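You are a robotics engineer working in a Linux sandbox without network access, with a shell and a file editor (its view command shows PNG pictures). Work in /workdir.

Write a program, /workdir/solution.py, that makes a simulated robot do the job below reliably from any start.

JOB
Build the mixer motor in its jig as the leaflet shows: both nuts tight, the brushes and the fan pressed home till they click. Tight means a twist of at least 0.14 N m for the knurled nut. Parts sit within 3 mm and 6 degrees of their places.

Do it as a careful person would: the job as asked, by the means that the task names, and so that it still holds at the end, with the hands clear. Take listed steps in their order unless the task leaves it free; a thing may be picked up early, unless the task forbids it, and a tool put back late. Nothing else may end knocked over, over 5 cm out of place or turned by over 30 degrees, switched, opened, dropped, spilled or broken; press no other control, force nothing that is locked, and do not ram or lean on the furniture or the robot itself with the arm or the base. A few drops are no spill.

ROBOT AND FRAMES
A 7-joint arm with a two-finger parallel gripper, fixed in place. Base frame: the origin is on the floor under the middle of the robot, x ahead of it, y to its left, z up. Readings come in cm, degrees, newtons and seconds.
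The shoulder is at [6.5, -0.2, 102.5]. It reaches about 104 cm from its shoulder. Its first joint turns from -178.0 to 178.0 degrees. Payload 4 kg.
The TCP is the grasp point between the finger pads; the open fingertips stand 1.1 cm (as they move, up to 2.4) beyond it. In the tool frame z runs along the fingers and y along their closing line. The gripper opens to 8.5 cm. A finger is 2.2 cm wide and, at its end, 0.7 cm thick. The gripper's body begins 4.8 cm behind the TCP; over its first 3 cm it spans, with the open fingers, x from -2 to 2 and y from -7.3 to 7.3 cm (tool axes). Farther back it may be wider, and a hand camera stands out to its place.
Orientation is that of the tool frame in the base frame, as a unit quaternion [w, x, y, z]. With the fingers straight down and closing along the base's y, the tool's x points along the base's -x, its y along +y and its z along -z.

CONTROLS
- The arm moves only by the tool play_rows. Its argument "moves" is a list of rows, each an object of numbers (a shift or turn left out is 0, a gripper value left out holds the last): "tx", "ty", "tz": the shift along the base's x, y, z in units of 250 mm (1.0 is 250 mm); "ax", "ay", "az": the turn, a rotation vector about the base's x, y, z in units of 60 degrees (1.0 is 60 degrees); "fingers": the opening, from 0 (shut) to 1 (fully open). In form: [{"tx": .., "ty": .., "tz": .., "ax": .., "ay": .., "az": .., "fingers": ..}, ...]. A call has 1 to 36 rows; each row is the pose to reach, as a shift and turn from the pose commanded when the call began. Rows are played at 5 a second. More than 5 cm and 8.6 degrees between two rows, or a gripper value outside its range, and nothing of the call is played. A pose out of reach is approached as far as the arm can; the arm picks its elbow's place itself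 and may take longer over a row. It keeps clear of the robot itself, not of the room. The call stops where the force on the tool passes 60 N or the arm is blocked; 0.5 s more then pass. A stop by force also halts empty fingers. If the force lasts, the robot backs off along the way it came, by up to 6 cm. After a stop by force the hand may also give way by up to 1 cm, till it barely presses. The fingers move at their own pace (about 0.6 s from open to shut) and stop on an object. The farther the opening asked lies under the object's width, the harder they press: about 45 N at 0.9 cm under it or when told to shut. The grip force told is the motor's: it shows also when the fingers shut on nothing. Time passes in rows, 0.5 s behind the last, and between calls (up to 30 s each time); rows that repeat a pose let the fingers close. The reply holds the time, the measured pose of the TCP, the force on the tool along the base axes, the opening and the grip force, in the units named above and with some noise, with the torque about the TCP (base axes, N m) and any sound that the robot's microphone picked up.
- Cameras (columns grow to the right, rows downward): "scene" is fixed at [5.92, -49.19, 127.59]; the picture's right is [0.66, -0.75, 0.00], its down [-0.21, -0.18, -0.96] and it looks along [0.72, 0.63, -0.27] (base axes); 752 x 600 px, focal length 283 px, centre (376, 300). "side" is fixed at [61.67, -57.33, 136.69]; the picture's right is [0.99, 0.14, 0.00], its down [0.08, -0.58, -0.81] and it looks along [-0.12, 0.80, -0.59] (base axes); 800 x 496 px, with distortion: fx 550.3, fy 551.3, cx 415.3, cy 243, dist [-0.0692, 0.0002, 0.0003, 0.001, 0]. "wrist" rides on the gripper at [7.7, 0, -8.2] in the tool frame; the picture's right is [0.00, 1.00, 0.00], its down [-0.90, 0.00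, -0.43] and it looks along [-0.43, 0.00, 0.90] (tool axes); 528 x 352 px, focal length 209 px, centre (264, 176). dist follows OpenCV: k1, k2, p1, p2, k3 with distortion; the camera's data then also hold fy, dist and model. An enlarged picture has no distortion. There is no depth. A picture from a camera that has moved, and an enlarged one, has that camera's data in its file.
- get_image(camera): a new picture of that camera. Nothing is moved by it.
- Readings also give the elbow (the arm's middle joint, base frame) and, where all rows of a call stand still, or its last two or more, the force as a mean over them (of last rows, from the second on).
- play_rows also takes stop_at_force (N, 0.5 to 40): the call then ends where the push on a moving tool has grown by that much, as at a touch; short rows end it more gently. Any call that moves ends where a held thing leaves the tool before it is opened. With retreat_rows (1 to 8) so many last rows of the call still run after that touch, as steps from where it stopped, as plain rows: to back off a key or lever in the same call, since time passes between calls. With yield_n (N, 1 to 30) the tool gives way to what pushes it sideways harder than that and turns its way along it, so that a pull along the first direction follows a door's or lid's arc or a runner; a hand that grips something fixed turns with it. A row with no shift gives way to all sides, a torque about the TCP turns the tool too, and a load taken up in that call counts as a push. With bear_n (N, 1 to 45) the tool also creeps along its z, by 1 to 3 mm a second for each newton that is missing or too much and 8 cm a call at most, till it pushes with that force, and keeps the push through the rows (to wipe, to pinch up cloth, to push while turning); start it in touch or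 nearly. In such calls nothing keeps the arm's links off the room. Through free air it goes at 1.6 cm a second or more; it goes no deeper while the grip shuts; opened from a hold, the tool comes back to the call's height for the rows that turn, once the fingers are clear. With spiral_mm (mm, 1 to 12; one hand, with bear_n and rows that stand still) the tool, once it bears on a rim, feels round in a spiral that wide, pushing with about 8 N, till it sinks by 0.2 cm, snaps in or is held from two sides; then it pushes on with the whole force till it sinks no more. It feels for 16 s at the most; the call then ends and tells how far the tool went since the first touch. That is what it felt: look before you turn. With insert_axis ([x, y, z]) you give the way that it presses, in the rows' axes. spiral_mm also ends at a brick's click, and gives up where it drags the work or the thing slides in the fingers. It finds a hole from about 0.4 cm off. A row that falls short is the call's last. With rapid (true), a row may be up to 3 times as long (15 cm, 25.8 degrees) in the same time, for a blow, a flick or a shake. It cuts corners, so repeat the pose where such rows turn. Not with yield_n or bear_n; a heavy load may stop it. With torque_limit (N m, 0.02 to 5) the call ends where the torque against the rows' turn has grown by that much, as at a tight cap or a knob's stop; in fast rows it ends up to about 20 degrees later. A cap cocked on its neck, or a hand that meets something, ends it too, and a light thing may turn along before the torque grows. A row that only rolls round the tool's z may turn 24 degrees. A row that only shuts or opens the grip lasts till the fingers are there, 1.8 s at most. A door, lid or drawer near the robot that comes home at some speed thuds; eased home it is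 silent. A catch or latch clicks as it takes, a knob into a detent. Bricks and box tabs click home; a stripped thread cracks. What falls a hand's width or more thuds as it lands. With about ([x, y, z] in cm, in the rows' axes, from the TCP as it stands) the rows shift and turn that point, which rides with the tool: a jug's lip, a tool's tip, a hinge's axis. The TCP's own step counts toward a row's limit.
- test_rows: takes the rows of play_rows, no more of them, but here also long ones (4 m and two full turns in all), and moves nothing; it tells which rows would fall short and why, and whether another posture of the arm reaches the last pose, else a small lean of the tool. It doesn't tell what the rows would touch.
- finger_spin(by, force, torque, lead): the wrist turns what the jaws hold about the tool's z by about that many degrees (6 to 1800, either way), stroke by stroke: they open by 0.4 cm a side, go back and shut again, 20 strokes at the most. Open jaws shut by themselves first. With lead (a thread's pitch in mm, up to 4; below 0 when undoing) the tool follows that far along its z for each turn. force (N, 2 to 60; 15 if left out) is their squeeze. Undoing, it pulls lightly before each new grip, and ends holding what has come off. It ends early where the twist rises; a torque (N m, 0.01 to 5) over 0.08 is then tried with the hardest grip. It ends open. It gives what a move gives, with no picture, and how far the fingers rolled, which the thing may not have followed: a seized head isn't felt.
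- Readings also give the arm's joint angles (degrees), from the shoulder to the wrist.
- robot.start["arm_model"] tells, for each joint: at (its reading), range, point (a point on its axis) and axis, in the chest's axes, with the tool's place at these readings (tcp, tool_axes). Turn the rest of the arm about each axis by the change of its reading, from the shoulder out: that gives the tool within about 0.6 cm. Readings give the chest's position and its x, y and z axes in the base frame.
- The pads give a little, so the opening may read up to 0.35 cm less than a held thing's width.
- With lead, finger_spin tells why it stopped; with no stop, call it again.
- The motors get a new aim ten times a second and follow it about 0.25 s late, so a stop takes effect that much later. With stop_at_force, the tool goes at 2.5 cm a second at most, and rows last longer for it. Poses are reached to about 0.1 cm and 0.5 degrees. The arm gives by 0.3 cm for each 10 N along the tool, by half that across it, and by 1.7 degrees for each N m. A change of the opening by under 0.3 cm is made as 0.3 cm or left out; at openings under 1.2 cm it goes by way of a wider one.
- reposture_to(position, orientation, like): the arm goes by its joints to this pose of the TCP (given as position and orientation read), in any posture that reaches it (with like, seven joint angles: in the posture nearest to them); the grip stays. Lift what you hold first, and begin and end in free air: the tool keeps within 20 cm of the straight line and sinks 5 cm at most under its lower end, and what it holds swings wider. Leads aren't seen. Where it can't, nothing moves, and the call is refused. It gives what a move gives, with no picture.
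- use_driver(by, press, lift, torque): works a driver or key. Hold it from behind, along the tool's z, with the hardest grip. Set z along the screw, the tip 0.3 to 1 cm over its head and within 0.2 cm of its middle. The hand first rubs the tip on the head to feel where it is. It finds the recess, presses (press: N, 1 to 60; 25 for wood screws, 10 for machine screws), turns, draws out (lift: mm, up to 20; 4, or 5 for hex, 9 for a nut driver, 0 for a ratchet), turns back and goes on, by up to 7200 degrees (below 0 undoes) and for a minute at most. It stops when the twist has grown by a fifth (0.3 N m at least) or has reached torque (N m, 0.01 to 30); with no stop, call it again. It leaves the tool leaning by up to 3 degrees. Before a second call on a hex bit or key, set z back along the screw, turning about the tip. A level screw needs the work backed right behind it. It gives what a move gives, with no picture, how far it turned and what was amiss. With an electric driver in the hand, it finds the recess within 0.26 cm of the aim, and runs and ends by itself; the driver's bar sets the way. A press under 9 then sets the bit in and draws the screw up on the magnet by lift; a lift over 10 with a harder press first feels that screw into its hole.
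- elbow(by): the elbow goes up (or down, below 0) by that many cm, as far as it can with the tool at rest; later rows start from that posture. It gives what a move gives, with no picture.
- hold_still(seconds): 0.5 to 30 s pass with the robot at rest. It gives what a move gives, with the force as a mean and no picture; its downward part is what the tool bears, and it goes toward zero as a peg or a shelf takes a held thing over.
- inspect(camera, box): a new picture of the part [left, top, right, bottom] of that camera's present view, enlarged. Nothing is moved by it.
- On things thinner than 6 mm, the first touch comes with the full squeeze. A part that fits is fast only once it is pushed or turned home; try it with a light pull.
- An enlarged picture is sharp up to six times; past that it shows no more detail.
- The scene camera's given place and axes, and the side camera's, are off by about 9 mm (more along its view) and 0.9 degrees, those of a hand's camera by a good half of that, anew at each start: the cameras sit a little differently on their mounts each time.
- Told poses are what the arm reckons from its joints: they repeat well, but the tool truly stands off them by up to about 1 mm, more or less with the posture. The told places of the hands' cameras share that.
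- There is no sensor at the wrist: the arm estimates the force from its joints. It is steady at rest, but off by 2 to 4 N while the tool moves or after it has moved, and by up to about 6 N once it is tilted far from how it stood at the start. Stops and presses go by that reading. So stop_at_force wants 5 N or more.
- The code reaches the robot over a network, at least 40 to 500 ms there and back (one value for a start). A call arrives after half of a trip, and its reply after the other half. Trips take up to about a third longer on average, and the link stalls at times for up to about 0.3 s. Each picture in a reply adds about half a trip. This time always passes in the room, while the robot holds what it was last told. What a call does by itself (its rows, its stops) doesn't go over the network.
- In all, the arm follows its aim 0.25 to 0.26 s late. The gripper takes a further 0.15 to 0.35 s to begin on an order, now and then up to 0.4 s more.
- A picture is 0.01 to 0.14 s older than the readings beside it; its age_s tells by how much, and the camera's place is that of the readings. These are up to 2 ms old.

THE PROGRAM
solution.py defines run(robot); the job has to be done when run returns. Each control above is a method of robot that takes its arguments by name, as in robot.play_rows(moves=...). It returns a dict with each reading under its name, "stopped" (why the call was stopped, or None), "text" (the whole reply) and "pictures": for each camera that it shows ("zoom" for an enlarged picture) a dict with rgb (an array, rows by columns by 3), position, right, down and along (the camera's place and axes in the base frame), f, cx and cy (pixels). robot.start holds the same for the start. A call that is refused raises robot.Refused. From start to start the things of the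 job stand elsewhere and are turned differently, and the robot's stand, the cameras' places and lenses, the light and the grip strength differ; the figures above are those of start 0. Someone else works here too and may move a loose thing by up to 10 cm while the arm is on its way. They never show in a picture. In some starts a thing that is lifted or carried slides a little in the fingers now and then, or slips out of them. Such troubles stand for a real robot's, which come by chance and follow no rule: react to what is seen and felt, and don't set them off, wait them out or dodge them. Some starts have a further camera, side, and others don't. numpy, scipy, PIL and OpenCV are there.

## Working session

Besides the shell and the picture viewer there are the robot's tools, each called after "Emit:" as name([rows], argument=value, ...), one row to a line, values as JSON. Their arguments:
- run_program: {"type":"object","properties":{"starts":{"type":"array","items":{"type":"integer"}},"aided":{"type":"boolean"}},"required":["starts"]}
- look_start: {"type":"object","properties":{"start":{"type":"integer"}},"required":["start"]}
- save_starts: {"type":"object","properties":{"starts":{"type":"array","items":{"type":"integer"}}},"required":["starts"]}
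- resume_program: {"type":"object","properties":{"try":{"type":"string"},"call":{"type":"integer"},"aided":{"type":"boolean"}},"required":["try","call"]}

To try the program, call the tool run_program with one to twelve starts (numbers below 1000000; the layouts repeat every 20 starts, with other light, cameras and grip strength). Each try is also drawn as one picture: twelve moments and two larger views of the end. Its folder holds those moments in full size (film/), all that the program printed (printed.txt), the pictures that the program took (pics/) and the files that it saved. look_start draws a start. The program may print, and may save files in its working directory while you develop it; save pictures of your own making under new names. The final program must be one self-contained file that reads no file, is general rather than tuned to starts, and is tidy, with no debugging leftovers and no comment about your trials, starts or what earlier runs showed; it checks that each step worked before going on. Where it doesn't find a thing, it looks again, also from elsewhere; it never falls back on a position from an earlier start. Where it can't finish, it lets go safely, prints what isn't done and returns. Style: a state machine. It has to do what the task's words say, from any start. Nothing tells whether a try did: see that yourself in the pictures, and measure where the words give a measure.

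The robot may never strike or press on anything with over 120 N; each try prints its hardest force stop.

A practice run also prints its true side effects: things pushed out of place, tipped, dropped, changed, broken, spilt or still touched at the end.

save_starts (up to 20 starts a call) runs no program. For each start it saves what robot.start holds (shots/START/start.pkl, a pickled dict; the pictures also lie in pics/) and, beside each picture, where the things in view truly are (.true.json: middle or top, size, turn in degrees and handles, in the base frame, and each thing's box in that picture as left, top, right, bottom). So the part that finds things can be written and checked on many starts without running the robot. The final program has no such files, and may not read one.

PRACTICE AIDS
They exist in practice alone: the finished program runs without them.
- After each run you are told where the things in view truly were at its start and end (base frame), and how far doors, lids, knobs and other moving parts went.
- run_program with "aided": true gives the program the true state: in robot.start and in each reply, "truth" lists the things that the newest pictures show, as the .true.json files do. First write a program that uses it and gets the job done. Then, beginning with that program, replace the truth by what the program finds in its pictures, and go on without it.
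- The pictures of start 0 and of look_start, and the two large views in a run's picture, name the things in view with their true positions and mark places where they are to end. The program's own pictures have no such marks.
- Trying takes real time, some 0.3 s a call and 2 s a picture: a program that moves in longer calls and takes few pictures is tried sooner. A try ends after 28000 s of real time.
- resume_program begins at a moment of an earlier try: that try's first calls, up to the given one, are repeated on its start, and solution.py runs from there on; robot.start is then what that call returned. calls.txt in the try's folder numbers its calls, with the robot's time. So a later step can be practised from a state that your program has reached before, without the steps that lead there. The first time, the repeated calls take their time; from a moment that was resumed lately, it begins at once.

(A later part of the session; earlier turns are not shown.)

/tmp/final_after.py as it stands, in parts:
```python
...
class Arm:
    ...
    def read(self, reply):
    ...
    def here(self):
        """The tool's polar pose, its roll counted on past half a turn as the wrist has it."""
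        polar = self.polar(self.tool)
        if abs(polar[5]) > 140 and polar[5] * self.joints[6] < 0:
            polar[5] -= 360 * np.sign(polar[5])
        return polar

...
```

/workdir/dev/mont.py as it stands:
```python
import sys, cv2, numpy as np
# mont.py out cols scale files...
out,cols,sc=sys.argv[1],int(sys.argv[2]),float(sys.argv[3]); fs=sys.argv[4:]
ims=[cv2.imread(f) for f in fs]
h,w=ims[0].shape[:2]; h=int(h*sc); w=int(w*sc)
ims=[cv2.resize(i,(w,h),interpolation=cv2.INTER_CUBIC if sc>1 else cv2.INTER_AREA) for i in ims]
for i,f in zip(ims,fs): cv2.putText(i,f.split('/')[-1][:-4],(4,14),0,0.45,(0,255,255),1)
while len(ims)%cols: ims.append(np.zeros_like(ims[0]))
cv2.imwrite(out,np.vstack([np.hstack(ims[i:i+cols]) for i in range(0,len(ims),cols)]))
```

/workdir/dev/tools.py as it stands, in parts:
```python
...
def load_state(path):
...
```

```bash
cd /workdir && ./lg 061 338 5640 6480 "==\|hand fit\|pre-grasp\|push\|anchor\|in hand\|closed\|placing\|aimed\|inserted" 170
```

```text
[5655] stock uppe99.0 missing []
[5662] located upper bracket share 0.49 at [35.57 53.04 73.73] moved [-0.01 -0.01 -0.2] rot [-0. -0.01 1.08] flat=False
[5662] grasp kind=upper bracket staging=True pitch=-130 hold=[0. 3.89 0.98] polar=[64.06 58.73 74.5 -43.59 -24.51 -60.65]
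[5669] set down back=False at=[27.5 52.95 78.96] polar=[67.91 57.16 78.96 -56.4 -22.97 112.07]
[5739] stock uppe99.0 missing []
[5746] located upper bracket share 0.50 at [35.45 53.23 73.73] moved [0.06 -0.02 -0.2] rot [0. -0.01 0.49] flat=False
[5746] grasp kind=upper bracket staging=True pitch=-130 hold=[0. 3.89 0.98] polar=[64.27 58.89 74.5 -43.93 -23.89 -61.46]
[5756] set down back=False at=[27.51 52.97 79.] polar=[67.9 57.18 79. -56.68 -22.85 111.9]
[5822] stock uppe99.0 missing []
[5829] located upper bracket share 0.50 at [35.44 52.93 73.73] moved [0.06 0.08 -0.2] rot [-0. -0. -1.91] flat=False
[5829] grasp kind=upper bracket staging=True pitch=-130 hold=[0. 3.89 0.99] polar=[64.22 58.76 74.5 -44.87 -22.07 -63.8]
[5836] set down back=False at=[27.49 52.93 79.01] polar=[67.9 57.14 79.01 -56.23 -23.34 112.57]
[5902] stock uppe99.0 missing []
[5909] located upper bracket share 0.49 at [35.43 52.91 73.73] moved [0.04 0.06 -0.4] rot [-0. -0. -0.64] flat=False
[5909] grasp kind=upper bracket staging=True pitch=-130 hold=[0. 3.89 0.99] polar=[64.19 58.66 74.5 -44.35 -23.09 -62.5]
[5919] set down back=False at=[27.58 52.95 79.02] polar=[67.83 57.19 79.02 -55.98 -24.6 113.66]
[5923] STOP stopped in row 4: the held thing left the tool; the commanded pose is now the measured one
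[5923] LOST width=1.19 asked=1.20 at=[27.61 52.96 80.38] text=stopped in row 4: the held thing left the tool; the commanded pose is now the measured one heard=['thud']
[5923] TROUBLE in set_down: the part slipped out of the fingers 
[5981] stock uppe99.0 missing []
[5988] located upper bracket share 0.48 at [35.96 52.98 73.73] moved [-0.02 -0.07 0.] rot [-0. -0. -1.02] flat=False
[5988] grasp kind=upper bracket staging=True pitch=-130 hold=[0. 3.89 0.99] polar=[64.15 60.33 74.5 -49.71 -5.38 -83.83]
[5998] set down back=False at=[27.51 52.94 78.96] polar=[67.9 57.15 78.96 -57.11 -22.03 111.22]
[6066] stock uppe99.0 missing []
[6073] located upper bracket share 0.48 at [35.97 51.56 73.73] moved [-0.01 -0.09 0.] rot [0. -0. -2.03] flat=False
[6073] grasp kind=upper bracket staging=True pitch=-130 hold=[0. 3.89 0.99] polar=[63.45 58.57 74.5 -48.46 -12.31 -75.75]
[6080] set down back=False at=[27.52 52.96 79.02] polar=[67.9 57.18 79.02 -56.28 -23.62 112.7]
[6150] stock uppe99.0 missing []
[6157] located upper bracket share 0.51 at [35.68 52.85 73.73] moved [0.09 0. -0.2] rot [-0. -0.01 -0.97] flat=False
[6157] grasp kind=upper bracket staging=True pitch=-130 hold=[0. 3.89 0.99] polar=[63.95 58.74 74.5 -44.39 -23.02 -62.59]
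[6166] set down back=False at=[27.5 52.97 78.97] polar=[67.92 57.18 78.97 -56.38 -23.26 112.38]
[6232] stock uppe99.0 missing []
[6239] located upper bracket share 0.49 at [35.03 53. 73.73] moved [0.04 -0.05 -0.2] rot [-0. -0. -0.4] flat=False
[6239] grasp kind=upper bracket staging=True pitch=-130 hold=[0. 3.89 0.99] polar=[64.57 58.55 74.5 -44.41 -22.98 -62.64]
[6247] set down back=False at=[27.46 52.97 78.96] polar=[67.95 57.16 78.96 -56.39 -23.28 112.28]
[6248] STOP play_rows stopped in row 4: the held thing left the tool; the commanded pose is now the measured one
[6248] LOST width=1.16 asked=1.20 at=[31.25 52.83 81.82] text=stopped in row 4: the held thing left the tool; the commanded pose is now the measured one heard=['thud']
[6248] TROUBLE in set_down: the part slipped out of the fingers 
[6306] stock uppe99.0 missing []
[6313] located upper bracket share 0.51 at [34.22 51.62 73.73] moved [0.03 -0.03 0.] rot [-0. -0. -1.95] flat=False
[6313] grasp kind=upper bracket staging=True pitch=-130 hold=[0. 3.89 0.98] polar=[64.76 57.05 74.5 -45.09 -21.62 -64.38]
[6320] set down back=False at=[27.52 52.96 79.04] polar=[67.89 57.18 79.04 -56.32 -22.82 111.98]
[6386] stock uppe99.0 missing []
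[6393] located upper bracket share 0.51 at [34.99 52.55 73.73] moved [0.01 0.1 -0.4] rot [-0. -0. -0.66] flat=False
[6393] grasp kind=upper bracket staging=True pitch=-130 hold=[0. 3.89 0.99] polar=[64.54 58.4 74.5 -46.05 -19.48 -67.07]
[6400] set down back=False at=[27.51 52.97 78.97] polar=[67.9 57.18 78.97 -56.14 -22.8 111.97]
[6401] STOP play_rows stopped in row 26: the held thing left the tool; the commanded pose is now the measured one
[6401] LOST width=1.25 asked=1.20 at=[28.59 52.95 82.] text=stopped in row 26: the held thing left the tool; the commanded pose is now the measured one heard=['thud']
[6401] TROUBLE in set_down: the part slipped out of the fingers 
[6461] stock uppe99.0 missing []
[6467] located upper bracket share 0.52 at [28.35 59.6 73.9] moved [-0.04 -0.05 0.2] rot [-0.01 0.01 1.05] flat=False
[6467] grasp kind=upper bracket staging=True pitch=0 hold=[0. 2.9 3.53] polar=[67.56 61.4 75.39 -15.59 -28.96 61.72]
[6475] set down back=False at=[27.08 51.54 75.61] polar=[67.76 55.69 75.61 -0.94 -0.21 -37.63]
```

```bash
cd /workdir && ./lg 061 337 510 626 "hand fit\|pre-grasp\|push\|anchor\|closed\|placing\|aimed\|inserted" 230;  ./lg 061 337 655 1000 "hand fit\|pre-grasp\|push\|anchor\|closed\|placing\|aimed\|inserted" 200 | tail -22
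```

```text
[511] in hand upper bracket share 0.54 at [52.89 54.4 73.68] moved [0.06 0.01 -0.03] rot [-0.3 -0.18 -0.29] by=0.09 slid=[0.04 -0.04 0.01] turn=[-0.17 -0.06 0.35]
[513] in hand upper bracket share 0.57 at [52.82 54.32 77.66] moved [-0.02 -0.12 3.95] rot [-0.54 0.07 0.07] by=0.05 slid=[-0.02 -0.01 0.01] turn=[-0.08 -0.35 -0.01]
[514] STOP play_rows stopped in row 18: the held thing left the tool; the commanded pose is now the measured one
[514] HEARD ['heard: thud']
[514] LOST width=5.44 asked=5.40 at=[45.3 49.86 97.47] text=stopped in row 18: the held thing left the tool; the commanded pose is now the measured one heard=['thud']
[514] TROUBLE in bring: the part slipped out of the fingers 
[514] == slipped upper bracket t=1051
[515] == trace upper bracket t=1052
[520] traced upper bracket share 0.20 at [38.84 45.99 86.29] moved [0.06 0.29 -2.54] rot [2.59 0.8 0.22] standing=[-0.61 1.]
[520] == survey upper bracket t=1057
[575] == take_stock upper bracket t=1092
[575] stock uppe99.0 missing []
[575] == choose upper bracket t=1110
[582] located upper bracket share 0.37 at [46.12 50.47 75.2] moved [-0.01 0.01 -0.] rot [-0. 0. -1.61] flat=False
[582] grasp kind=upper bracket staging=True pitch=80 hold=[0. 3.7 1.47] polar=[51.68 64.25 78.9 6.21 7.84 -38.38]
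[588] in hand upper bracket share 0.44 at [46.21 50.43 75.17] moved [0.12 -0.05 -0.03] rot [-0.01 -0.22 -0.03] by=0.10 slid=[0.07 -0.02 -0.01] turn=[0.13 0.22 0.01]
[589] == set_down upper bracket t=1166
[590] in hand upper bracket share 0.48 at [46.12 50.45 79.21] moved [-0.07 -0.02 4.01] rot [-0.01 0.01 -0.03] by=0.03 slid=[0. 0. 0.02] turn=[0.17 -0. -0.]
[590] set down back=False at=[27.53 58.45 78.91] polar=[69.79 62.29 78.91 -6.3 -8.09 139.9]
[593] in hand upper bracket share 0.46 at [27.27 58.23 78.18] moved [-18.88 7.74 -1.01] rot [-0.43 0.22 -163.01] by=0.06 slid=[-0.02 0. -0.01] turn=[0.08 0.6 0.]
[597] in hand upper bracket share 0.44 at [27.24 58.26 75.27] moved [-0.02 0.03 -2.9] rot [0.3 -0.01 0.1] by=0.04 slid=[0.01 -0. 0.] turn=[-0.01 -0.35 0.01]
[599] == choose upper bracket t=1185
[607] located upper bracket share 0.35 at [27.27 58.3 75.2] moved [0.02 0.06 -0.09] rot [0.16 -0.45 -0.7] flat=False
[607] grasp kind=upper bracket staging=True pitch=-30 hold=[0. 3.03 3.07] polar=[70.77 61.05 78.23 -39.55 -45.11 -41.24]
[612] in hand upper bracket share 0.38 at [27.25 58.28 75.2] moved [0.02 -0.01 -0.01] rot [-0.21 -0.09 -0.13] by=0.04 slid=[-0. -0.04 -0.01] turn=[-0.07 -0.09 -0.05]
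[613] == set_down upper bracket t=1230
[614] in hand upper bracket share 0.46 at [27.24 58.29 79.33] moved [0.04 -0.02 4.13] rot [-0.17 0.64 -0.13] by=0.15 slid=[0.11 0. -0.05] turn=[0.13 -0.65 0.24]
[614] set down back=False at=[24.73 59.73 75.05] polar=[72.6 62.6 75.05 -28.4 6.69 77.85]
[617] REPOSTURE refused joints=[33.1 38.4 -81.4 71.2 -141.4 -99.6 87.4]
[618] JOINTS [57.1, 80.3, -95.1, 62.7, -85.0, -117.4, 175.2]
[618] TROUBLE in set_down: the arm fell short 
[618] == recover upper bracket t=1256
[618] == set_down upper bracket t=1256
[619] in hand upper bracket share 0.54 at [24.7 52.81 85.04] moved [-2.49 -5.51 5.66] rot [-81.37 14.45 62.39] by=0.03 slid=[0. 0.01 0.02] turn=[0.04 0.11 -0.01]
[619] set down back=False at=[24.73 59.73 75.07] polar=[72.6 62.59 75.07 -28.52 6.67 77.84]
[620] REPOSTURE refused joints=[33. 40.3 -84.9 71. -139.3 -101.1 85.8]
[621] TROUBLE in set_down: the arm fell short 
[621] == recover upper bracket t=1277
[621] == set_down upper bracket t=1277
[622] in hand upper bracket share 0.54 at [24.82 52.81 85.09] moved [0.13 0.02 0.06] rot [-0.1 0.34 -0.46] by=0.01 slid=[0. 0. -0.] turn=[0.05 -0.01 -0.01]
[622] set down back=False at=[24.73 59.73 75.07] polar=[72.6 62.59 75.07 -28.53 6.62 77.84]
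[623] JOINTS [56.9, 80.6, -95.9, 62.7, -84.6, -117.5, 175.6]
[624] REPOSTURE refused joints=[33.2 40.7 -85.4 71.1 -138.7 -101.6 84.8]
[625] TROUBLE in set_down: the arm fell short 
[625] == recover upper bracket t=1299
[625] == set_down upper bracket t=1299
[626] in hand upper bracket share 0.55 at [24.85 52.88 84.93] moved [0.07 0.05 -0.15] rot [2.33 1.02 0.39] by=0.32 slid=[-0.04 -0. 0.04] turn=[-0.03 2.75 -0.]
[626] SLID kind=upper bracket by=0.32 unsure=False
[626] set down back=False at=[24.68 59.76 75.08] polar=[72.65 62.6 75.08 -31.2 7.25 77.8]
[655] in hand upper bracket share 0.55 at [24.61 52.96 84.95] moved [0.02 0.09 0.09] rot [-0.15 0.2 0.19] by=0.01 slid=[0. -0. 0.] turn=[0. 0.01 0.02]
[655] set down back=False at=[24.65 59.78 75.05] polar=[72.68 62.62 75.05 -34.09 7.93 77.92]
[656] REPOSTURE refused joints=[33.8 37.6 -80.2 71.5 -142.2 -99. 88.]
[657] TROUBLE in set_down: the arm fell short 
[657] == recover upper bracket t=1516
[657] == set_down upper bracket t=1516
[658] in hand upper bracket share 0.60 at [24.7 52.95 84.76] moved [0.16 -0.01 -0.19] rot [2.55 0.48 0.75] by=0.36 slid=[-0.03 0. 0.06] turn=[0.05 2.89 0.08]
[658] SLID kind=upper bracket by=0.36 unsure=False
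[658] set down back=False at=[24.6 59.81 75.08] polar=[72.73 62.63 75.08 -36.92 8.51 77.98]
[659] REPOSTURE refused joints=[33.9 37.8 -80. 70.9 -142.6 -99.3 88.2]
[660] TROUBLE in set_down: the arm fell short 
[660] == leave upper bracket t=1540
```

```bash
cd /workdir && grep -h "REPOSTURE" runs/05*/log.txt runs/06*/log.txt | grep -v "^\[[0-9]\]" | cut -c1-120 | awk '{k=$2" "$3; if(k!=p || $3!="refused")print; p=k}' | tail -40; grep -n "JOINTS" runs/061_start337/log.txt | head; sed -n '600,620p' runs/061_start337/calls.txt | cut -c1-200; python - <<'E'
exec(open('/workdir/dev/tools.py').read())
for f in sorted(glob.glob('/workdir/runs/061_start337/s0[56]*.pkl'))[3:18]:
    j=load_state(f); print(f[-28:],j.arm.joints,j.arm.here().round(),j.arm.hand)
E
```

```text
[158] REPOSTURE joints=[53.6 18.4 10.  73.5 -3.  87.9 65.9] how=[45.   0.  63.2]
[252] REPOSTURE joints=[61.2 18.8 16.1 73.2 -5.  88.7  4.8] how=[45.  0.  0.]
[414] REPOSTURE joints=[ 77.2  18.7   9.7  73.1  -3.2  88.5 -43.8] how=[ 45.     0.   -46.82]
[200] REPOSTURE joints=[ 64.9  18.8  15.7  73.2  -4.9  88.6 -55.3] how=[ 45.     0.   -59.95]
[266] REPOSTURE joints=[ 54.5  19.5  11.2  59.1  -3.7 101.6  90.6] how=[45.    0.   87.49]
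[182] REPOSTURE joints=[67.7 18.8 10.8 72.8 -3.5 88.8  3.2] how=[45.  0.  0.]
[145] REPOSTURE joints=[67.4 18.9  8.6 72.6 -2.6 88.9 70.2] how=[45.   0.  67.4]
[199] REPOSTURE joints=[ 68.4  18.8  13.6  73.1  -4.6  88.7 -56.1] how=[ 45.     0.   -60.21]
[174] REPOSTURE joints=[ 68.4  18.8  17.9  73.3  -5.7  88.7 -54.5] how=[ 45.     0.   -59.61]
[264] REPOSTURE joints=[92.6 19.2 -4.3 72.5  1.5 88.6 88.8] how=[45.  0. 90.]
[285] REPOSTURE joints=[ 67.4  18.9  18.6  73.2  -6.1  88.9 -54.6] how=[ 45.     0.   -60.19]
[2072] REPOSTURE joints=[ 37.   18.7  15.1  73.2  -4.7  88.6 -55.3] how=[ 45.     0.   -59.92]
[1840] REPOSTURE joints=[40.6 18.8 14.6 73.4 -4.6 88.5  4.4] how=[45.  0.  0.]
[1052] REPOSTURE joints=[65.4 18.7 11.  73.1 -3.6 88.5 73.5] how=[45.    0.   70.25]
[976] REPOSTURE joints=[93.4 18.8 12.2 73.4 -3.7 88.1 11.6] how=[45.    0.    8.01]
[392] REPOSTURE joints=[50.9 18.6 10.2 73.3 -3.2 88.2 92.9] how=[45.  0. 90.]
[180] REPOSTURE joints=[ 70.7  18.8  15.3  73.3  -4.9  88.6 -55.6] how=[ 45.     0.   -60.26]
[449] REPOSTURE joints=[66.8 18.8  0.5 72.8 -0.3 88.4  0.5] how=[45.  0.  0.]
[195] REPOSTURE joints=[ 57.9  18.6   3.6  73.1  -1.2  88.1 -67.8] how=[ 45.     0.   -68.96]
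[617] REPOSTURE refused joints=[  33.1   38.4  -81.4   71.2 -141.4  -99.6   87.4]
330:[618] JOINTS [57.1, 80.3, -95.1, 62.7, -85.0, -117.4, 175.2]
342:[623] JOINTS [56.9, 80.6, -95.9, 62.7, -84.6, -117.5, 175.6]
350:[627] JOINTS [57.0, 80.4, -95.3, 62.4, -85.1, -117.3, 175.3]
600 1022.7 s elbow
601 1026.1 s play_rows
602 1027.7 s play_rows
603 1027.8 s inspect
604 1032.8 s play_rows
605 1032.9 s inspect
606 1043.7 s play_rows
607 1043.8 s inspect
608 1061.5 s play_rows
609 1061.6 s inspect
610 1064.7 s play_rows
611 1066.1 s play_rows
612 1066.2 s inspect
613 1068.2 s play_rows
614 1068.3 s inspect
615 1075.0 s play_rows
616 1075.8 s play_rows
617 1081.8 s play_rows
618 1090.0 s play_rows
619 1090.2 s inspect
620 1095.4 s play_rows
start337/s0514_7_slipped.pkl [41.0, 48.8, -24.8, 48.2, 15.7, 82.5, 38.7] [52. 63. 97.  3. -3. 46.] 30.950006462034867
1_start337/s0515_7_trace.pkl [41.8, 48.4, -24.7, 43.3, 15.4, 87.6, 39.3] [ 52.  63. 101.   3.  -3.  46.] 30.950006462034867
_start337/s0520_7_survey.pkl [60.8, 1.8, 5.7, 133.2, 29.6, 0.2, 4.6] [ 55.  45. 100.  -0. -45.  34.] 30.950006462034867
_start337/s0575_7_choose.pkl [-29.5, 24.1, 11.4, 74.2, -6.2, 64.0, 4.4] [-36.  58. 107.   0. -18.  -0.] 30.950006462034867
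rt337/s0575_7_take_stock.pkl [-29.5, 24.1, 11.4, 74.2, -6.2, 64.0, 4.4] [-36.  58. 107.   0. -18.  -0.] 30.950006462034867
61_start337/s0582_7_pick.pkl [45.0, 55.2, -22.3, 44.3, 18.2, 82.8, 60.7] [53. 65. 92.  0. -0. 69.] 30.950006462034867
61_start337/s0582_7_plan.pkl [45.0, 55.2, -22.3, 44.3, 18.2, 82.8, 60.7] [53. 65. 92.  0. -0. 69.] 30.950006462034867
tart337/s0589_7_set_down.pkl [47.5, 64.6, -4.4, 38.9, -1.9, 84.8, -36.5] [ 52.  64.  83.   6.   8. -39.] 30.950006462034867
_start337/s0599_7_choose.pkl [55.3, 53.0, -36.6, 74.8, 43.4, 58.1, 108.6] [ 70.  62.  83.  -6.  -8. 140.] 30.950006462034867
61_start337/s0607_7_pick.pkl [51.5, 37.8, -26.3, 132.8, -22.7, -36.0, -42.0] [ 71.  52.  85.  -1. -45. -71.] 30.950006462034867
61_start337/s0607_7_plan.pkl [51.5, 37.8, -26.3, 132.8, -22.7, -36.0, -42.0] [ 71.  52.  85.  -1. -45. -71.] 30.950006462034867
tart337/s0613_7_set_down.pkl [96.7, 53.8, 4.0, 106.7, -77.5, -50.7, 21.2] [ 71.  61.  82. -40. -45. -41.] 30.950006462034867
start337/s0618_7_recover.pkl [57.1, 80.3, -95.1, 62.7, -85.0, -117.4, 175.2] [ 73.  58.  87. -21.   5.  40.] 30.950006462034867
tart337/s0618_7_set_down.pkl [57.1, 80.3, -95.1, 62.7, -85.0, -117.4, 175.2] [ 73.  58.  87. -21.   5.  40.] 30.950006462034867
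start337/s0621_7_recover.pkl [56.7, 77.1, -88.9, 62.2, -91.1, -113.0, 175.4] [ 72.  58.  87. -20.   5.  40.] 30.950006462034867
```

```bash
cd /workdir && ./lg 061 335 800 990 "hand fit\|pre-grasp" 170 | head -90
```

```text
[801] == take_stock brush t=2897
[801] stock brus99.0 missing []
[801] == choose brush t=2903
[807] located brush share 0.49 at [51.7 24.03 72.9] moved [-0.11 -0.07 0.43] rot [-7.26 7.81 0.29] flat=False
[807] grasp kind=brush staging=True pitch=10 hold=[-0.91 0. 2.65] polar=[28.07 52.86 74.65 -0.36 0.6 13.91]
[812] closed width=1.40 want=1.40 force=[0. -2. 0.1] err=[-0.01 -0.05 0.01]
[813] in hand brush share 0.57 at [51.76 23.95 72.91] moved [0.06 -0.04 0.02] rot [-0.06 -0.02 0.17] by=0.02 slid=[0. 0.02 -0.] turn=[0.02 0.03 -0.11]
[814] == set_down brush t=2949
[815] in hand brush share 0.61 at [51.75 24. 76.85] moved [0.01 0.04 3.96] rot [1.02 -1.19 0.13] by=0.07 slid=[-0.06 0. -0.01] turn=[0.03 1.64 -0.06]
[815] set down back=False at=[55.73 29.8 74.71] polar=[30.92 57.98 74.71 7.87 -0.3 89.07]
[817] in hand brush share 0.60 at [56.2 28.97 75.77] moved [4.46 4.97 -1.1] rot [11.96 -1.57 77.71] by=0.08 slid=[-0.06 0. -0.06] turn=[0.02 1.83 0.06]
[821] in hand brush share 0.65 at [56.12 28.99 72.82] moved [-0.07 0.03 -2.93] rot [0.07 0.06 -0.64] by=0.02 slid=[-0.01 -0. 0.01] turn=[0. 0.19 0.12]
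[823] == choose brush t=2964
[828] located brush share 0.49 at [56.09 28.99 72.67] moved [-0.04 0. -0.15] rot [-1.85 -1.36 0.05] flat=True
[828] grasp kind=brush staging=False pitch=0 hold=[-1.35 0. 2.69] polar=[31.39 57.91 74.66 -0. -0. -91.79]
[832] closed width=1.40 want=1.40 force=[0. -2.8 0.9] err=[0.02 -0.02 0.02]
[833] in hand brush share 0.49 at [56.11 29.02 72.67] moved [0. 0. -0.] rot [-0.09 0.17 0.09] by=0.03 slid=[-0.02 -0.01 0.] turn=[0.01 -0. -0.14]
[835] in hand brush share 0.52 at [56.09 29.07 76.61] moved [-0.04 0.01 3.95] rot [-0.93 -0.26 0.25] by=0.09 slid=[-0.04 0. 0.09] turn=[-0.03 0.95 -0.32]
[835] placing cost=1.64 drop=0.80 polar=[55.39 50.86 88.06 -0.57 -0.95 169.32]
[837] == aim brush t=2994
[838] in hand brush share 0.67 at [35.88 42.9 85.88] moved [-20.21 13.8 9.29] rot [2.93 0.08 -75.33] by=0.12 slid=[0.07 0.01 0.02] turn=[0. -1.84 0.18]
[839] anchor x=[0.13 -0.08 -0.01 0. 0. -0.01] share=0.64
[845] aimed gap=0.20 off=[0.05 0.04 -0.01]
[845] == plug brush t=3027
[847] give shift=0.44 score=0.55
[849] give shift=0.00 score=0.54
[854] aimed gap=0.20 off=[-0.01 -0.06 0.01]
[856] give shift=0.56 score=0.52
[858] give shift=-0.04 score=0.44
[864] aimed gap=0.20 off=[0.07 -0.06 0.05]
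[866] give shift=0.44 score=0.54
[868] give shift=0.00 score=0.55
[874] aimed gap=0.20 off=[0.03 -0.06 0.08]
[876] give shift=0.60 score=0.46
[878] give shift=-0.04 score=0.43
[882] aimed gap=0.25 off=[0.03 0.03 -0.02]
[884] give shift=0.48 score=0.45
[886] give shift=0.00 score=0.42
[890] aimed gap=0.25 off=[-0.08 -0.12 -0.03]
[892] give shift=0.56 score=0.46
[894] give shift=0.00 score=0.41
[897] aimed gap=0.35 off=[-0.03 -0.06 0.01]
[899] give shift=0.36 score=0.52
[901] give shift=-0.04 score=0.51
[907] aimed gap=0.20 off=[-0. -0.09 -0.07]
[909] give shift=0.52 score=0.37
[911] give shift=0.00 score=0.36
[916] aimed gap=0.20 off=[0.03 -0. -0.01]
[918] give shift=0.60 score=0.47
[920] give shift=0.04 score=0.39
[924] aimed gap=0.25 off=[0. 0.01 0.04]
[926] give shift=0.56 score=0.45
[928] give shift=0.00 score=0.50
[931] aimed gap=0.35 off=[-0. -0.02 0.]
[933] give shift=0.28 score=0.46
[935] give shift=0.00 score=0.46
[939] aimed gap=0.25 off=[0.07 0.06 0.04]
[941] give shift=0.68 score=0.41
[943] give shift=0.00 score=0.35
[949] aimed gap=0.20 off=[-0.01 -0.02 0.06]
[951] give shift=0.48 score=0.41
[953] give shift=0.00 score=0.39
[953] TROUBLE in plug: the brush finds no way in 
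[953] == recover brush t=3609
[953] == withdraw brush t=3609
[954] == set_down brush t=3615
[955] in hand brush share 0.63 at [35.92 43.01 86.03] moved [0.06 0.13 0.16] rot [-0.84 0.64 0.12] by=0.03 slid=[0.03 0. -0.02] turn=[0.01 -0.94 0.11]
[955] set down back=False at=[49.25 36.59 74.76] polar=[40.23 56.66 74.76 0.04 -1.77 -10.27]
[958] in hand brush share 0.74 at [50.09 37.1 75.2] moved [14.13 -5.92 -10.84] rot [6.58 4.53 165.13] by=0.72 slid=[-0.1 0. 0.31] turn=[-0.01 -6.06 0.08]
[959] in hand brush share 0.74 at [50.11 37.11 75.23] moved [14.15 -5.9 -10.81] rot [6.85 4.73 165.15] by=0.01 slid=[0.01 -0. -0.] turn=[0. -0.25 -0.03]
[959] SLID kind=brush by=0.73 unsure=False
[959] set down back=False at=[49.29 36.62 75.08] polar=[40.22 56.71 75.08 -1.07 -7.99 -10.23]
[961] in hand brush share 0.72 at [50.42 37.3 75.7] moved [0.32 0.21 0.57] rot [3.01 -5.07 -0.23] by=0.01 slid=[0.01 0. -0.] turn=[-0.01 -0.21 -0.03]
[965] in hand brush share 0.69 at [50.44 37.34 72.73] moved [0.11 0.05 -3.01] rot [-0.21 0.04 -0.07] by=0.01 slid=[0. -0. -0.01] turn=[0.01 0.01 0.04]
[967] == choose brush t=3650
[972] located brush share 0.47 at [50.64 37.47 72.67] moved [0.2 0.09 -0.06] rot [-0.01 -0.56 -4.09] flat=True
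[972] grasp kind=brush staging=False pitch=0 hold=[-1.35 0. 2.69] polar=[40.33 56.98 74.66 -0. -0. -14.4]
[979] closed width=1.40 want=1.40 force=[0.5 -1.4 0.5] err=[-0.01 -0.01 0.1]
[980] in hand brush share 0.48 at [50.62 37.46 72.65] moved [-0.04 -0.01 -0.02] rot [-0.14 0.03 -0.03] by=0.03 slid=[-0.03 -0.01 -0.] turn=[0.01 -0. -0.01]
[982] in hand brush share 0.49 at [50.59 37.42 76.65] moved [-0.04 -0.03 3.99] rot [-0.12 0.08 -0.07] by=0.01 slid=[-0. 0. 0.01] turn=[0.02 -0.01 0.05]
[982] placing cost=1.67 drop=0.80 polar=[55.37 50.92 88.06 0.05 0.36 170.09]
[984] == aim brush t=3681
[985] in hand brush share 0.68 at [35.86 42.91 85.77] moved [-14.76 5.5 9.14] rot [1.84 1.67 -160.92] by=0.20 slid=[0.06 -0. 0.11] turn=[0.01 -1.6 -0.12]
[985] SLID kind=brush by=0.20 unsure=False
[986] TROUBLE in aim: the brush has slid in the fingers 
[987] in hand brush share 0.74 at [35.88 42.92 85.78] moved [-0.03 0. 0.04] rot [0.7 -0.59 0.07] by=0.03 slid=[0.03 0. -0.02] turn=[0.01 -0.91 -0.09]
[987] placing cost=1.67 drop=0.80 polar=[55.35 51.01 88.16 0.5 2.83 169.9]
[988] == aim brush t=3696
[989] in hand brush share 0.79 at [36.11 43.09 85.42] moved [0.21 0.16 -0.36] rot [1.51 -1.11 0.33] by=0.82 slid=[-0.24 0.02 0.45] turn=[0.01 -4.67 -0.38]
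[990] in hand brush share 0.79 at [36.12 43.1 85.44] moved [0.21 0.16 -0.34] rot [1.6 -1.18 0.35] by=0.00 slid=[0. -0. -0.] turn=[-0.02 -0.08 -0.03]
```

```bash
cd /workdir && grep -h "in hand brush\|placing\|anchor\|TROUBLE" runs/061_start335/log.txt | awk -F'[][]' '$2>660' | cut -c1-200 | sed 's/ at .* by=/ by=/' ; d=runs/061_start335; python dev/mont.py /tmp/m1.png 3 1 $d/n0833_inhand.jpg $d/n0838_inhand.jpg $d/n0839_anchor.jpg $d/n0847_give.jpg $d/n0849_give.jpg $d/n0989_inhand.jpg
```

```text
[668] placing cost=0.02 drop=0.30 polar=[51.54 45.85 91.46 -0.03  0.15 53.5 ]
[671] anchor x=[-0.01  0.02 -0.   -0.    0.   -0.  ] share=0.63
[688] anchor x=[ 0.04 -0.06 -0.04  0.02  0.    0.43] share=0.52
[688] anchor x=[ 0.03 -0.06 -0.01  0.01  0.01  0.23] share=0.57
[697] in hand brush share 0.57 by=0.03 slid=[-0.02 -0.   -0.  ] turn=[-0.03  0.01  0.22]
[699] in hand brush share 0.67 by=0.04 slid=[-0.03  0.    0.  ] turn=[-0.03  0.81  0.06]
[699] placing cost=0.00 drop=0.80 polar=[ 57.57  42.04  87.91   0.32   0.72 -12.04]
[701] in hand brush share 0.60 by=0.09 slid=[-0.01 -0.01  0.08] turn=[-0.01  0.33 -0.13]
[702] anchor x=[ 0.04 -0.05 -0.01  0.    0.   -0.02] share=0.62
[717] anchor x=[ 0.09 -0.09 -0.03 -0.    0.    0.19] share=0.50
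[731] anchor x=[ 0.02 -0.06 -0.04  0.   -0.   -0.33] share=0.48
[731] anchor x=[ 0.03 -0.05 -0.01 -0.01  0.01 -0.27] share=0.46
[740] in hand brush share 0.55 by=0.01 slid=[ 0.01 -0.    0.  ] turn=[ 0.   -0.02 -0.03]
[742] in hand brush share 0.63 by=0.11 slid=[-0.03  0.    0.1 ] turn=[-0.02  0.71  0.04]
[742] placing cost=1.65 drop=0.80 polar=[ 55.37  50.89  88.06  -0.17  -0.92 169.57]
[743] TROUBLE in bring: the part slipped out of the fingers 
[813] in hand brush share 0.57 by=0.02 slid=[ 0.    0.02 -0.  ] turn=[ 0.02  0.03 -0.11]
[815] in hand brush share 0.61 by=0.07 slid=[-0.06  0.   -0.01] turn=[ 0.03  1.64 -0.06]
[817] in hand brush share 0.60 by=0.08 slid=[-0.06  0.   -0.06] turn=[0.02 1.83 0.06]
[821] in hand brush share 0.65 by=0.02 slid=[-0.01 -0.    0.01] turn=[0.   0.19 0.12]
[833] in hand brush share 0.49 by=0.03 slid=[-0.02 -0.01  0.  ] turn=[ 0.01 -0.   -0.14]
[835] in hand brush share 0.52 by=0.09 slid=[-0.04  0.    0.09] turn=[-0.03  0.95 -0.32]
[835] placing cost=1.64 drop=0.80 polar=[ 55.39  50.86  88.06  -0.57  -0.95 169.32]
[838] in hand brush share 0.67 by=0.12 slid=[0.07 0.01 0.02] turn=[ 0.   -1.84  0.18]
[839] anchor x=[ 0.13 -0.08 -0.01  0.    0.   -0.01] share=0.64
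[953] TROUBLE in plug: the brush finds no way in 
[955] in hand brush share 0.63 by=0.03 slid=[ 0.03  0.   -0.02] turn=[ 0.01 -0.94  0.11]
[958] in hand brush share 0.74 by=0.72 slid=[-0.1   0.    0.31] turn=[-0.01 -6.06  0.08]
[959] in hand brush share 0.74 by=0.01 slid=[ 0.01 -0.   -0.  ] turn=[ 0.   -0.25 -0.03]
[961] in hand brush share 0.72 by=0.01 slid=[ 0.01  0.   -0.  ] turn=[-0.01 -0.21 -0.03]
[965] in hand brush share 0.69 by=0.01 slid=[ 0.   -0.   -0.01] turn=[0.01 0.01 0.04]
[980] in hand brush share 0.48 by=0.03 slid=[-0.03 -0.01 -0.  ] turn=[ 0.01 -0.   -0.01]
[982] in hand brush share 0.49 by=0.01 slid=[-0.    0.    0.01] turn=[ 0.02 -0.01  0.05]
[982] placing cost=1.67 drop=0.80 polar=[ 55.37  50.92  88.06   0.05   0.36 170.09]
[985] in hand brush share 0.68 by=0.20 slid=[ 0.06 -0.    0.11] turn=[ 0.01 -1.6  -0.12]
[986] TROUBLE in aim: the brush has slid in the fingers 
[987] in hand brush share 0.74 by=0.03 slid=[ 0.03  0.   -0.02] turn=[ 0.01 -0.91 -0.09]
[987] placing cost=1.67 drop=0.80 polar=[ 55.35  51.01  88.16   0.5    2.83 169.9 ]
[989] in hand brush share 0.79 by=0.82 slid=[-0.24  0.02  0.45] turn=[ 0.01 -4.67 -0.38]
[990] in hand brush share 0.79 by=0.00 slid=[ 0. -0. -0.] turn=[-0.02 -0.08 -0.03]
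[991] TROUBLE in aim: the brush has slid in the fingers 
[992] in hand brush share 0.81 by=0.00 slid=[ 0. -0.  0.] turn=[-0.02 -0.07 -0.01]
[992] placing cost=1.71 drop=0.80 polar=[ 55.37  50.84  88.63   1.34   7.58 169.46]
[994] in hand brush share 0.76 by=0.01 slid=[ 0.01  0.   -0.  ] turn=[-0.02 -0.14 -0.  ]
[995] anchor x=[ 0.08 -0.12 -0.02  0.    0.    0.07] share=0.63
[1110] TROUBLE in plug: the brush finds no way in 
[1112] in hand brush share 0.75 by=0.23 slid=[-0.06 -0.   -0.17] turn=[-0.02  1.31 -0.  ]
[1115] in hand brush share 0.72 by=0.01 slid=[-0.01 -0.   -0.  ] turn=[-0.03  0.03  0.13]
[1119] in hand brush share 0.69 by=0.02 slid=[ 0.01 -0.01  0.  ] turn=[-0.01 -0.34  0.12]
[1131] in hand brush share 0.50 by=0.02 slid=[ 0.01 -0.    0.  ] turn=[ 0.01 -0.02  0.21]
[1133] in hand brush share 0.48 by=0.02 slid=[0.01 0.   0.01] turn=[ 0.02 -0.27  0.07]
[1133] placing cost=1.67 drop=0.80 polar=[ 55.34  50.98  87.99   0.38   0.39 169.98]
[1136] in hand brush share 0.64 by=0.19 slid=[ 0.05 -0.    0.11] turn=[ 0.   -1.35 -0.09]
[1137] TROUBLE in aim: the brush has slid in the fingers 
[1138] in hand brush share 0.65 by=0.04 slid=[ 0.04  0.   -0.01] turn=[ 0.01 -1.06 -0.06]
[1138] placing cost=1.66 drop=0.80 polar=[ 55.32  51.06  88.09   0.81   2.75 169.86]
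[1140] in hand brush share 0.62 by=0.02 slid=[ 0.01  0.   -0.01] turn=[ 0.01 -0.41  0.03]
[1141] anchor x=[ 0.09 -0.1  -0.02  0.    0.    0.02] share=0.66
[1259] TROUBLE in plug: the brush finds no way in 
[1261] in hand brush share 0.75 by=0.60 slid=[-0.3   0.02  0.46] turn=[ 0.   -0.67 -0.48]
[1262] in hand brush share 0.76 by=0.01 slid=[-0.   -0.    0.01] turn=[-0.03  0.08  0.  ]
[1265] in hand brush share 0.68 by=0.03 slid=[ 0.01 -0.    0.02] turn=[-0.04 -0.22  0.15]
[1269] in hand brush share 0.68 by=0.01 slid=[ 0.01 -0.01 -0.  ] turn=[-0.01 -0.16  0.08]
[1281] in hand brush share 0.50 by=0.02 slid=[0.01 0.   0.  ] turn=[ 0.01 -0.02  0.27]
[1283] in hand brush share 0.51 by=0.11 slid=[-0.05 -0.    0.1 ] turn=[0.01 1.29 0.13]
[1283] placing cost=1.67 drop=0.80 polar=[ 55.36  50.9   88.06  -0.09  -1.05 170.1 ]
[1286] in hand brush share 0.59 by=0.04 slid=[-0.   -0.    0.04] turn=[ 0.02 -0.05 -0.14]
[1287] anchor x=[ 0.09 -0.12 -0.02  0.    0.    0.02] share=0.71
[1404] TROUBLE in plug: the brush finds no way in 
[1406] in hand brush share 0.56 by=0.00 slid=[-0.  0. -0.] turn=[ 0.02 -0.03 -0.03]
[1409] in hand brush share 0.49 by=0.03 slid=[-0.02 -0.   -0.02] turn=[0.01 0.21 0.09]
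[1413] in hand brush share 0.55 by=0.02 slid=[ 0.   -0.    0.01] turn=[-0.01 -0.16  0.03]
[1428] in hand brush share 0.50 by=0.02 slid=[-0.02 -0.01 -0.  ] turn=[-0.   -0.01  0.34]
[1430] in hand brush share 0.51 by=0.01 slid=[ 0.01 -0.   -0.01] turn=[ 0.01 -0.33  0.08]
[1430] placing cost=1.68 drop=0.80 polar=[ 55.34  51.04  87.97   0.17   0.03 170.2 ]
[1433] in hand brush share 0.69 by=0.20 slid=[ 0.05 -0.    0.11] turn=[-0.   -1.52 -0.16]
[1434] TROUBLE in aim: the brush has slid in the fingers 
[1435] in hand brush share 0.71 by=0.02 slid=[ 0.02 -0.   -0.01] turn=[-0.   -0.57  0.  ]
[1435] placing cost=1.67 drop=0.80 polar=[ 55.33  51.11  88.07   0.53   2.09 170.05]
[1437] in hand brush share 0.64 by=0.03 slid=[ 0.02 -0.   -0.  ] turn=[-0.01 -0.6   0.09]
[1438] anchor x=[ 0.05 -0.11 -0.02  0.   -0.    0.04] share=0.66
[1554] TROUBLE in plug: the brush finds no way in 
[1556] in hand brush share 0.78 by=0.48 slid=[-0.22  0.02  0.32] turn=[ 0.01 -1.28 -0.58]
[1559] in hand brush share 0.66 by=0.16 slid=[ 0.02 -0.    0.13] turn=[-0.05 -0.61  0.15]
[1561] in hand brush share 0.69 by=0.01 slid=[ 0.01  0.   -0.  ] turn=[-0.03 -0.15 -0.06]
[1565] in hand brush share 0.66 by=0.02 slid=[ 0.01 -0.   -0.01] turn=[-0.01 -0.23  0.01]
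[1580] in hand brush share 0.49 by=0.02 slid=[-0.  0.  0.] turn=[ 0.02 -0.02  0.24]
[1582] in hand brush share 0.49 by=0.11 slid=[-0.05 -0.    0.1 ] turn=[0.   1.1  0.04]
[1582] placing cost=1.66 drop=0.80 polar=[ 55.38  50.84  88.1   -0.53  -1.27 169.65]
[1585] in hand brush share 0.66 by=0.14 slid=[ 0.08 -0.    0.04] turn=[ 0.   -2.03 -0.09]
[1586] anchor x=[ 0.05 -0.12 -0.02  0.   -0.    0.02] share=0.71
[1706] TROUBLE in plug: the brush finds no way in 
[1708] in hand brush share 0.73 by=0.04 slid=[ 0.04  0.   -0.03] turn=[ 0.   -1.1  -0.01]
[1711] in hand brush share 0.72 by=1.20 slid=[0.48 0.   0.18] turn=[ -0.05 -20.29   0.19]
[1712] in hand brush share 0.72 by=0.00 slid=[ 0. -0. -0.] turn=[-0.   -0.03 -0.  ]
[1714] in hand brush share 0.73 by=0.00 slid=[-0.  0. -0.] turn=[ 0.01  0.   -0.01]
[1718] in hand brush share 0.70 by=0.01 slid=[-0. -0. -0.] turn=[0.02 0.01 0.03]
[1730] in hand brush share 0.50 by=0.03 slid=[0.01 0.01 0.  ] turn=[ 0.   -0.02  0.41]
[1732] in hand brush share 0.51 by=0.11 slid=[-0.04 -0.    0.1 ] turn=[0.01 0.96 0.11]
[1732] placing cost=1.66 drop=0.80 polar=[ 55.37  50.8   88.13   0.1   -0.92 169.84]
[1733] TROUBLE in bring: the part slipped out of the fingers 
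[1801] in hand brush share 0.56 by=0.01 slid=[-0.  0.  0.] turn=[-0.02 -0.    0.11]
[1803] in hand brush share 0.66 by=0.08 slid=[-0.03  0.    0.07] turn=[-0.02  0.94  0.07]
[1803] placing cost=1.66 drop=0.80 polar=[ 55.38  50.86  88.06  -0.4   -0.87 169.77]
[1805] in hand brush share 0.84 by=0.10 slid=[ 0.06 -0.    0.02] turn=[-0.01 -1.62 -0.12]
[1806] anchor x=[ 0.06 -0.11 -0.02  0.   -0.    0.07] share=0.69
[1861] anchor x=[ 0.08 -0.1  -0.05 -0.    0.   -0.17] share=0.62
[1875] anchor x=[ 0.03 -0.09 -0.03  0.    0.01 -0.62] share=0.42
[1875] anchor x=[-0.06 -0.05 -0.03  0.01  0.01 -0.21] share=0.40
[1886] placing cost=0.02 drop=0 polar=[56.38 46.47 92.35 -0.27  0.12 52.83]
[1889] TROUBLE in aim: the fan has slid in the fingers 
[1890] placing cost=0.00 drop=0 polar=[56.36 46.47 92.63 -0.22  0.14 -9.89]
[1893] TROUBLE in aim: the fan has slid in the fingers 
[1894] placing cost=0.00 drop=0 polar=[ 56.36  46.48  92.9   -0.16  -0.08 -10.76]
[1897] anchor x=[-0.08 -0.02  0.01 -0.    0.    0.  ] share=0.48
[1918] anchor x=[ 0.01 -0.05 -0.05  0.01  0.04 -0.83] share=0.48
[1918] anchor x=[ 0.02 -0.09 -0.01 -0.    0.01 -0.23] share=0.32
```

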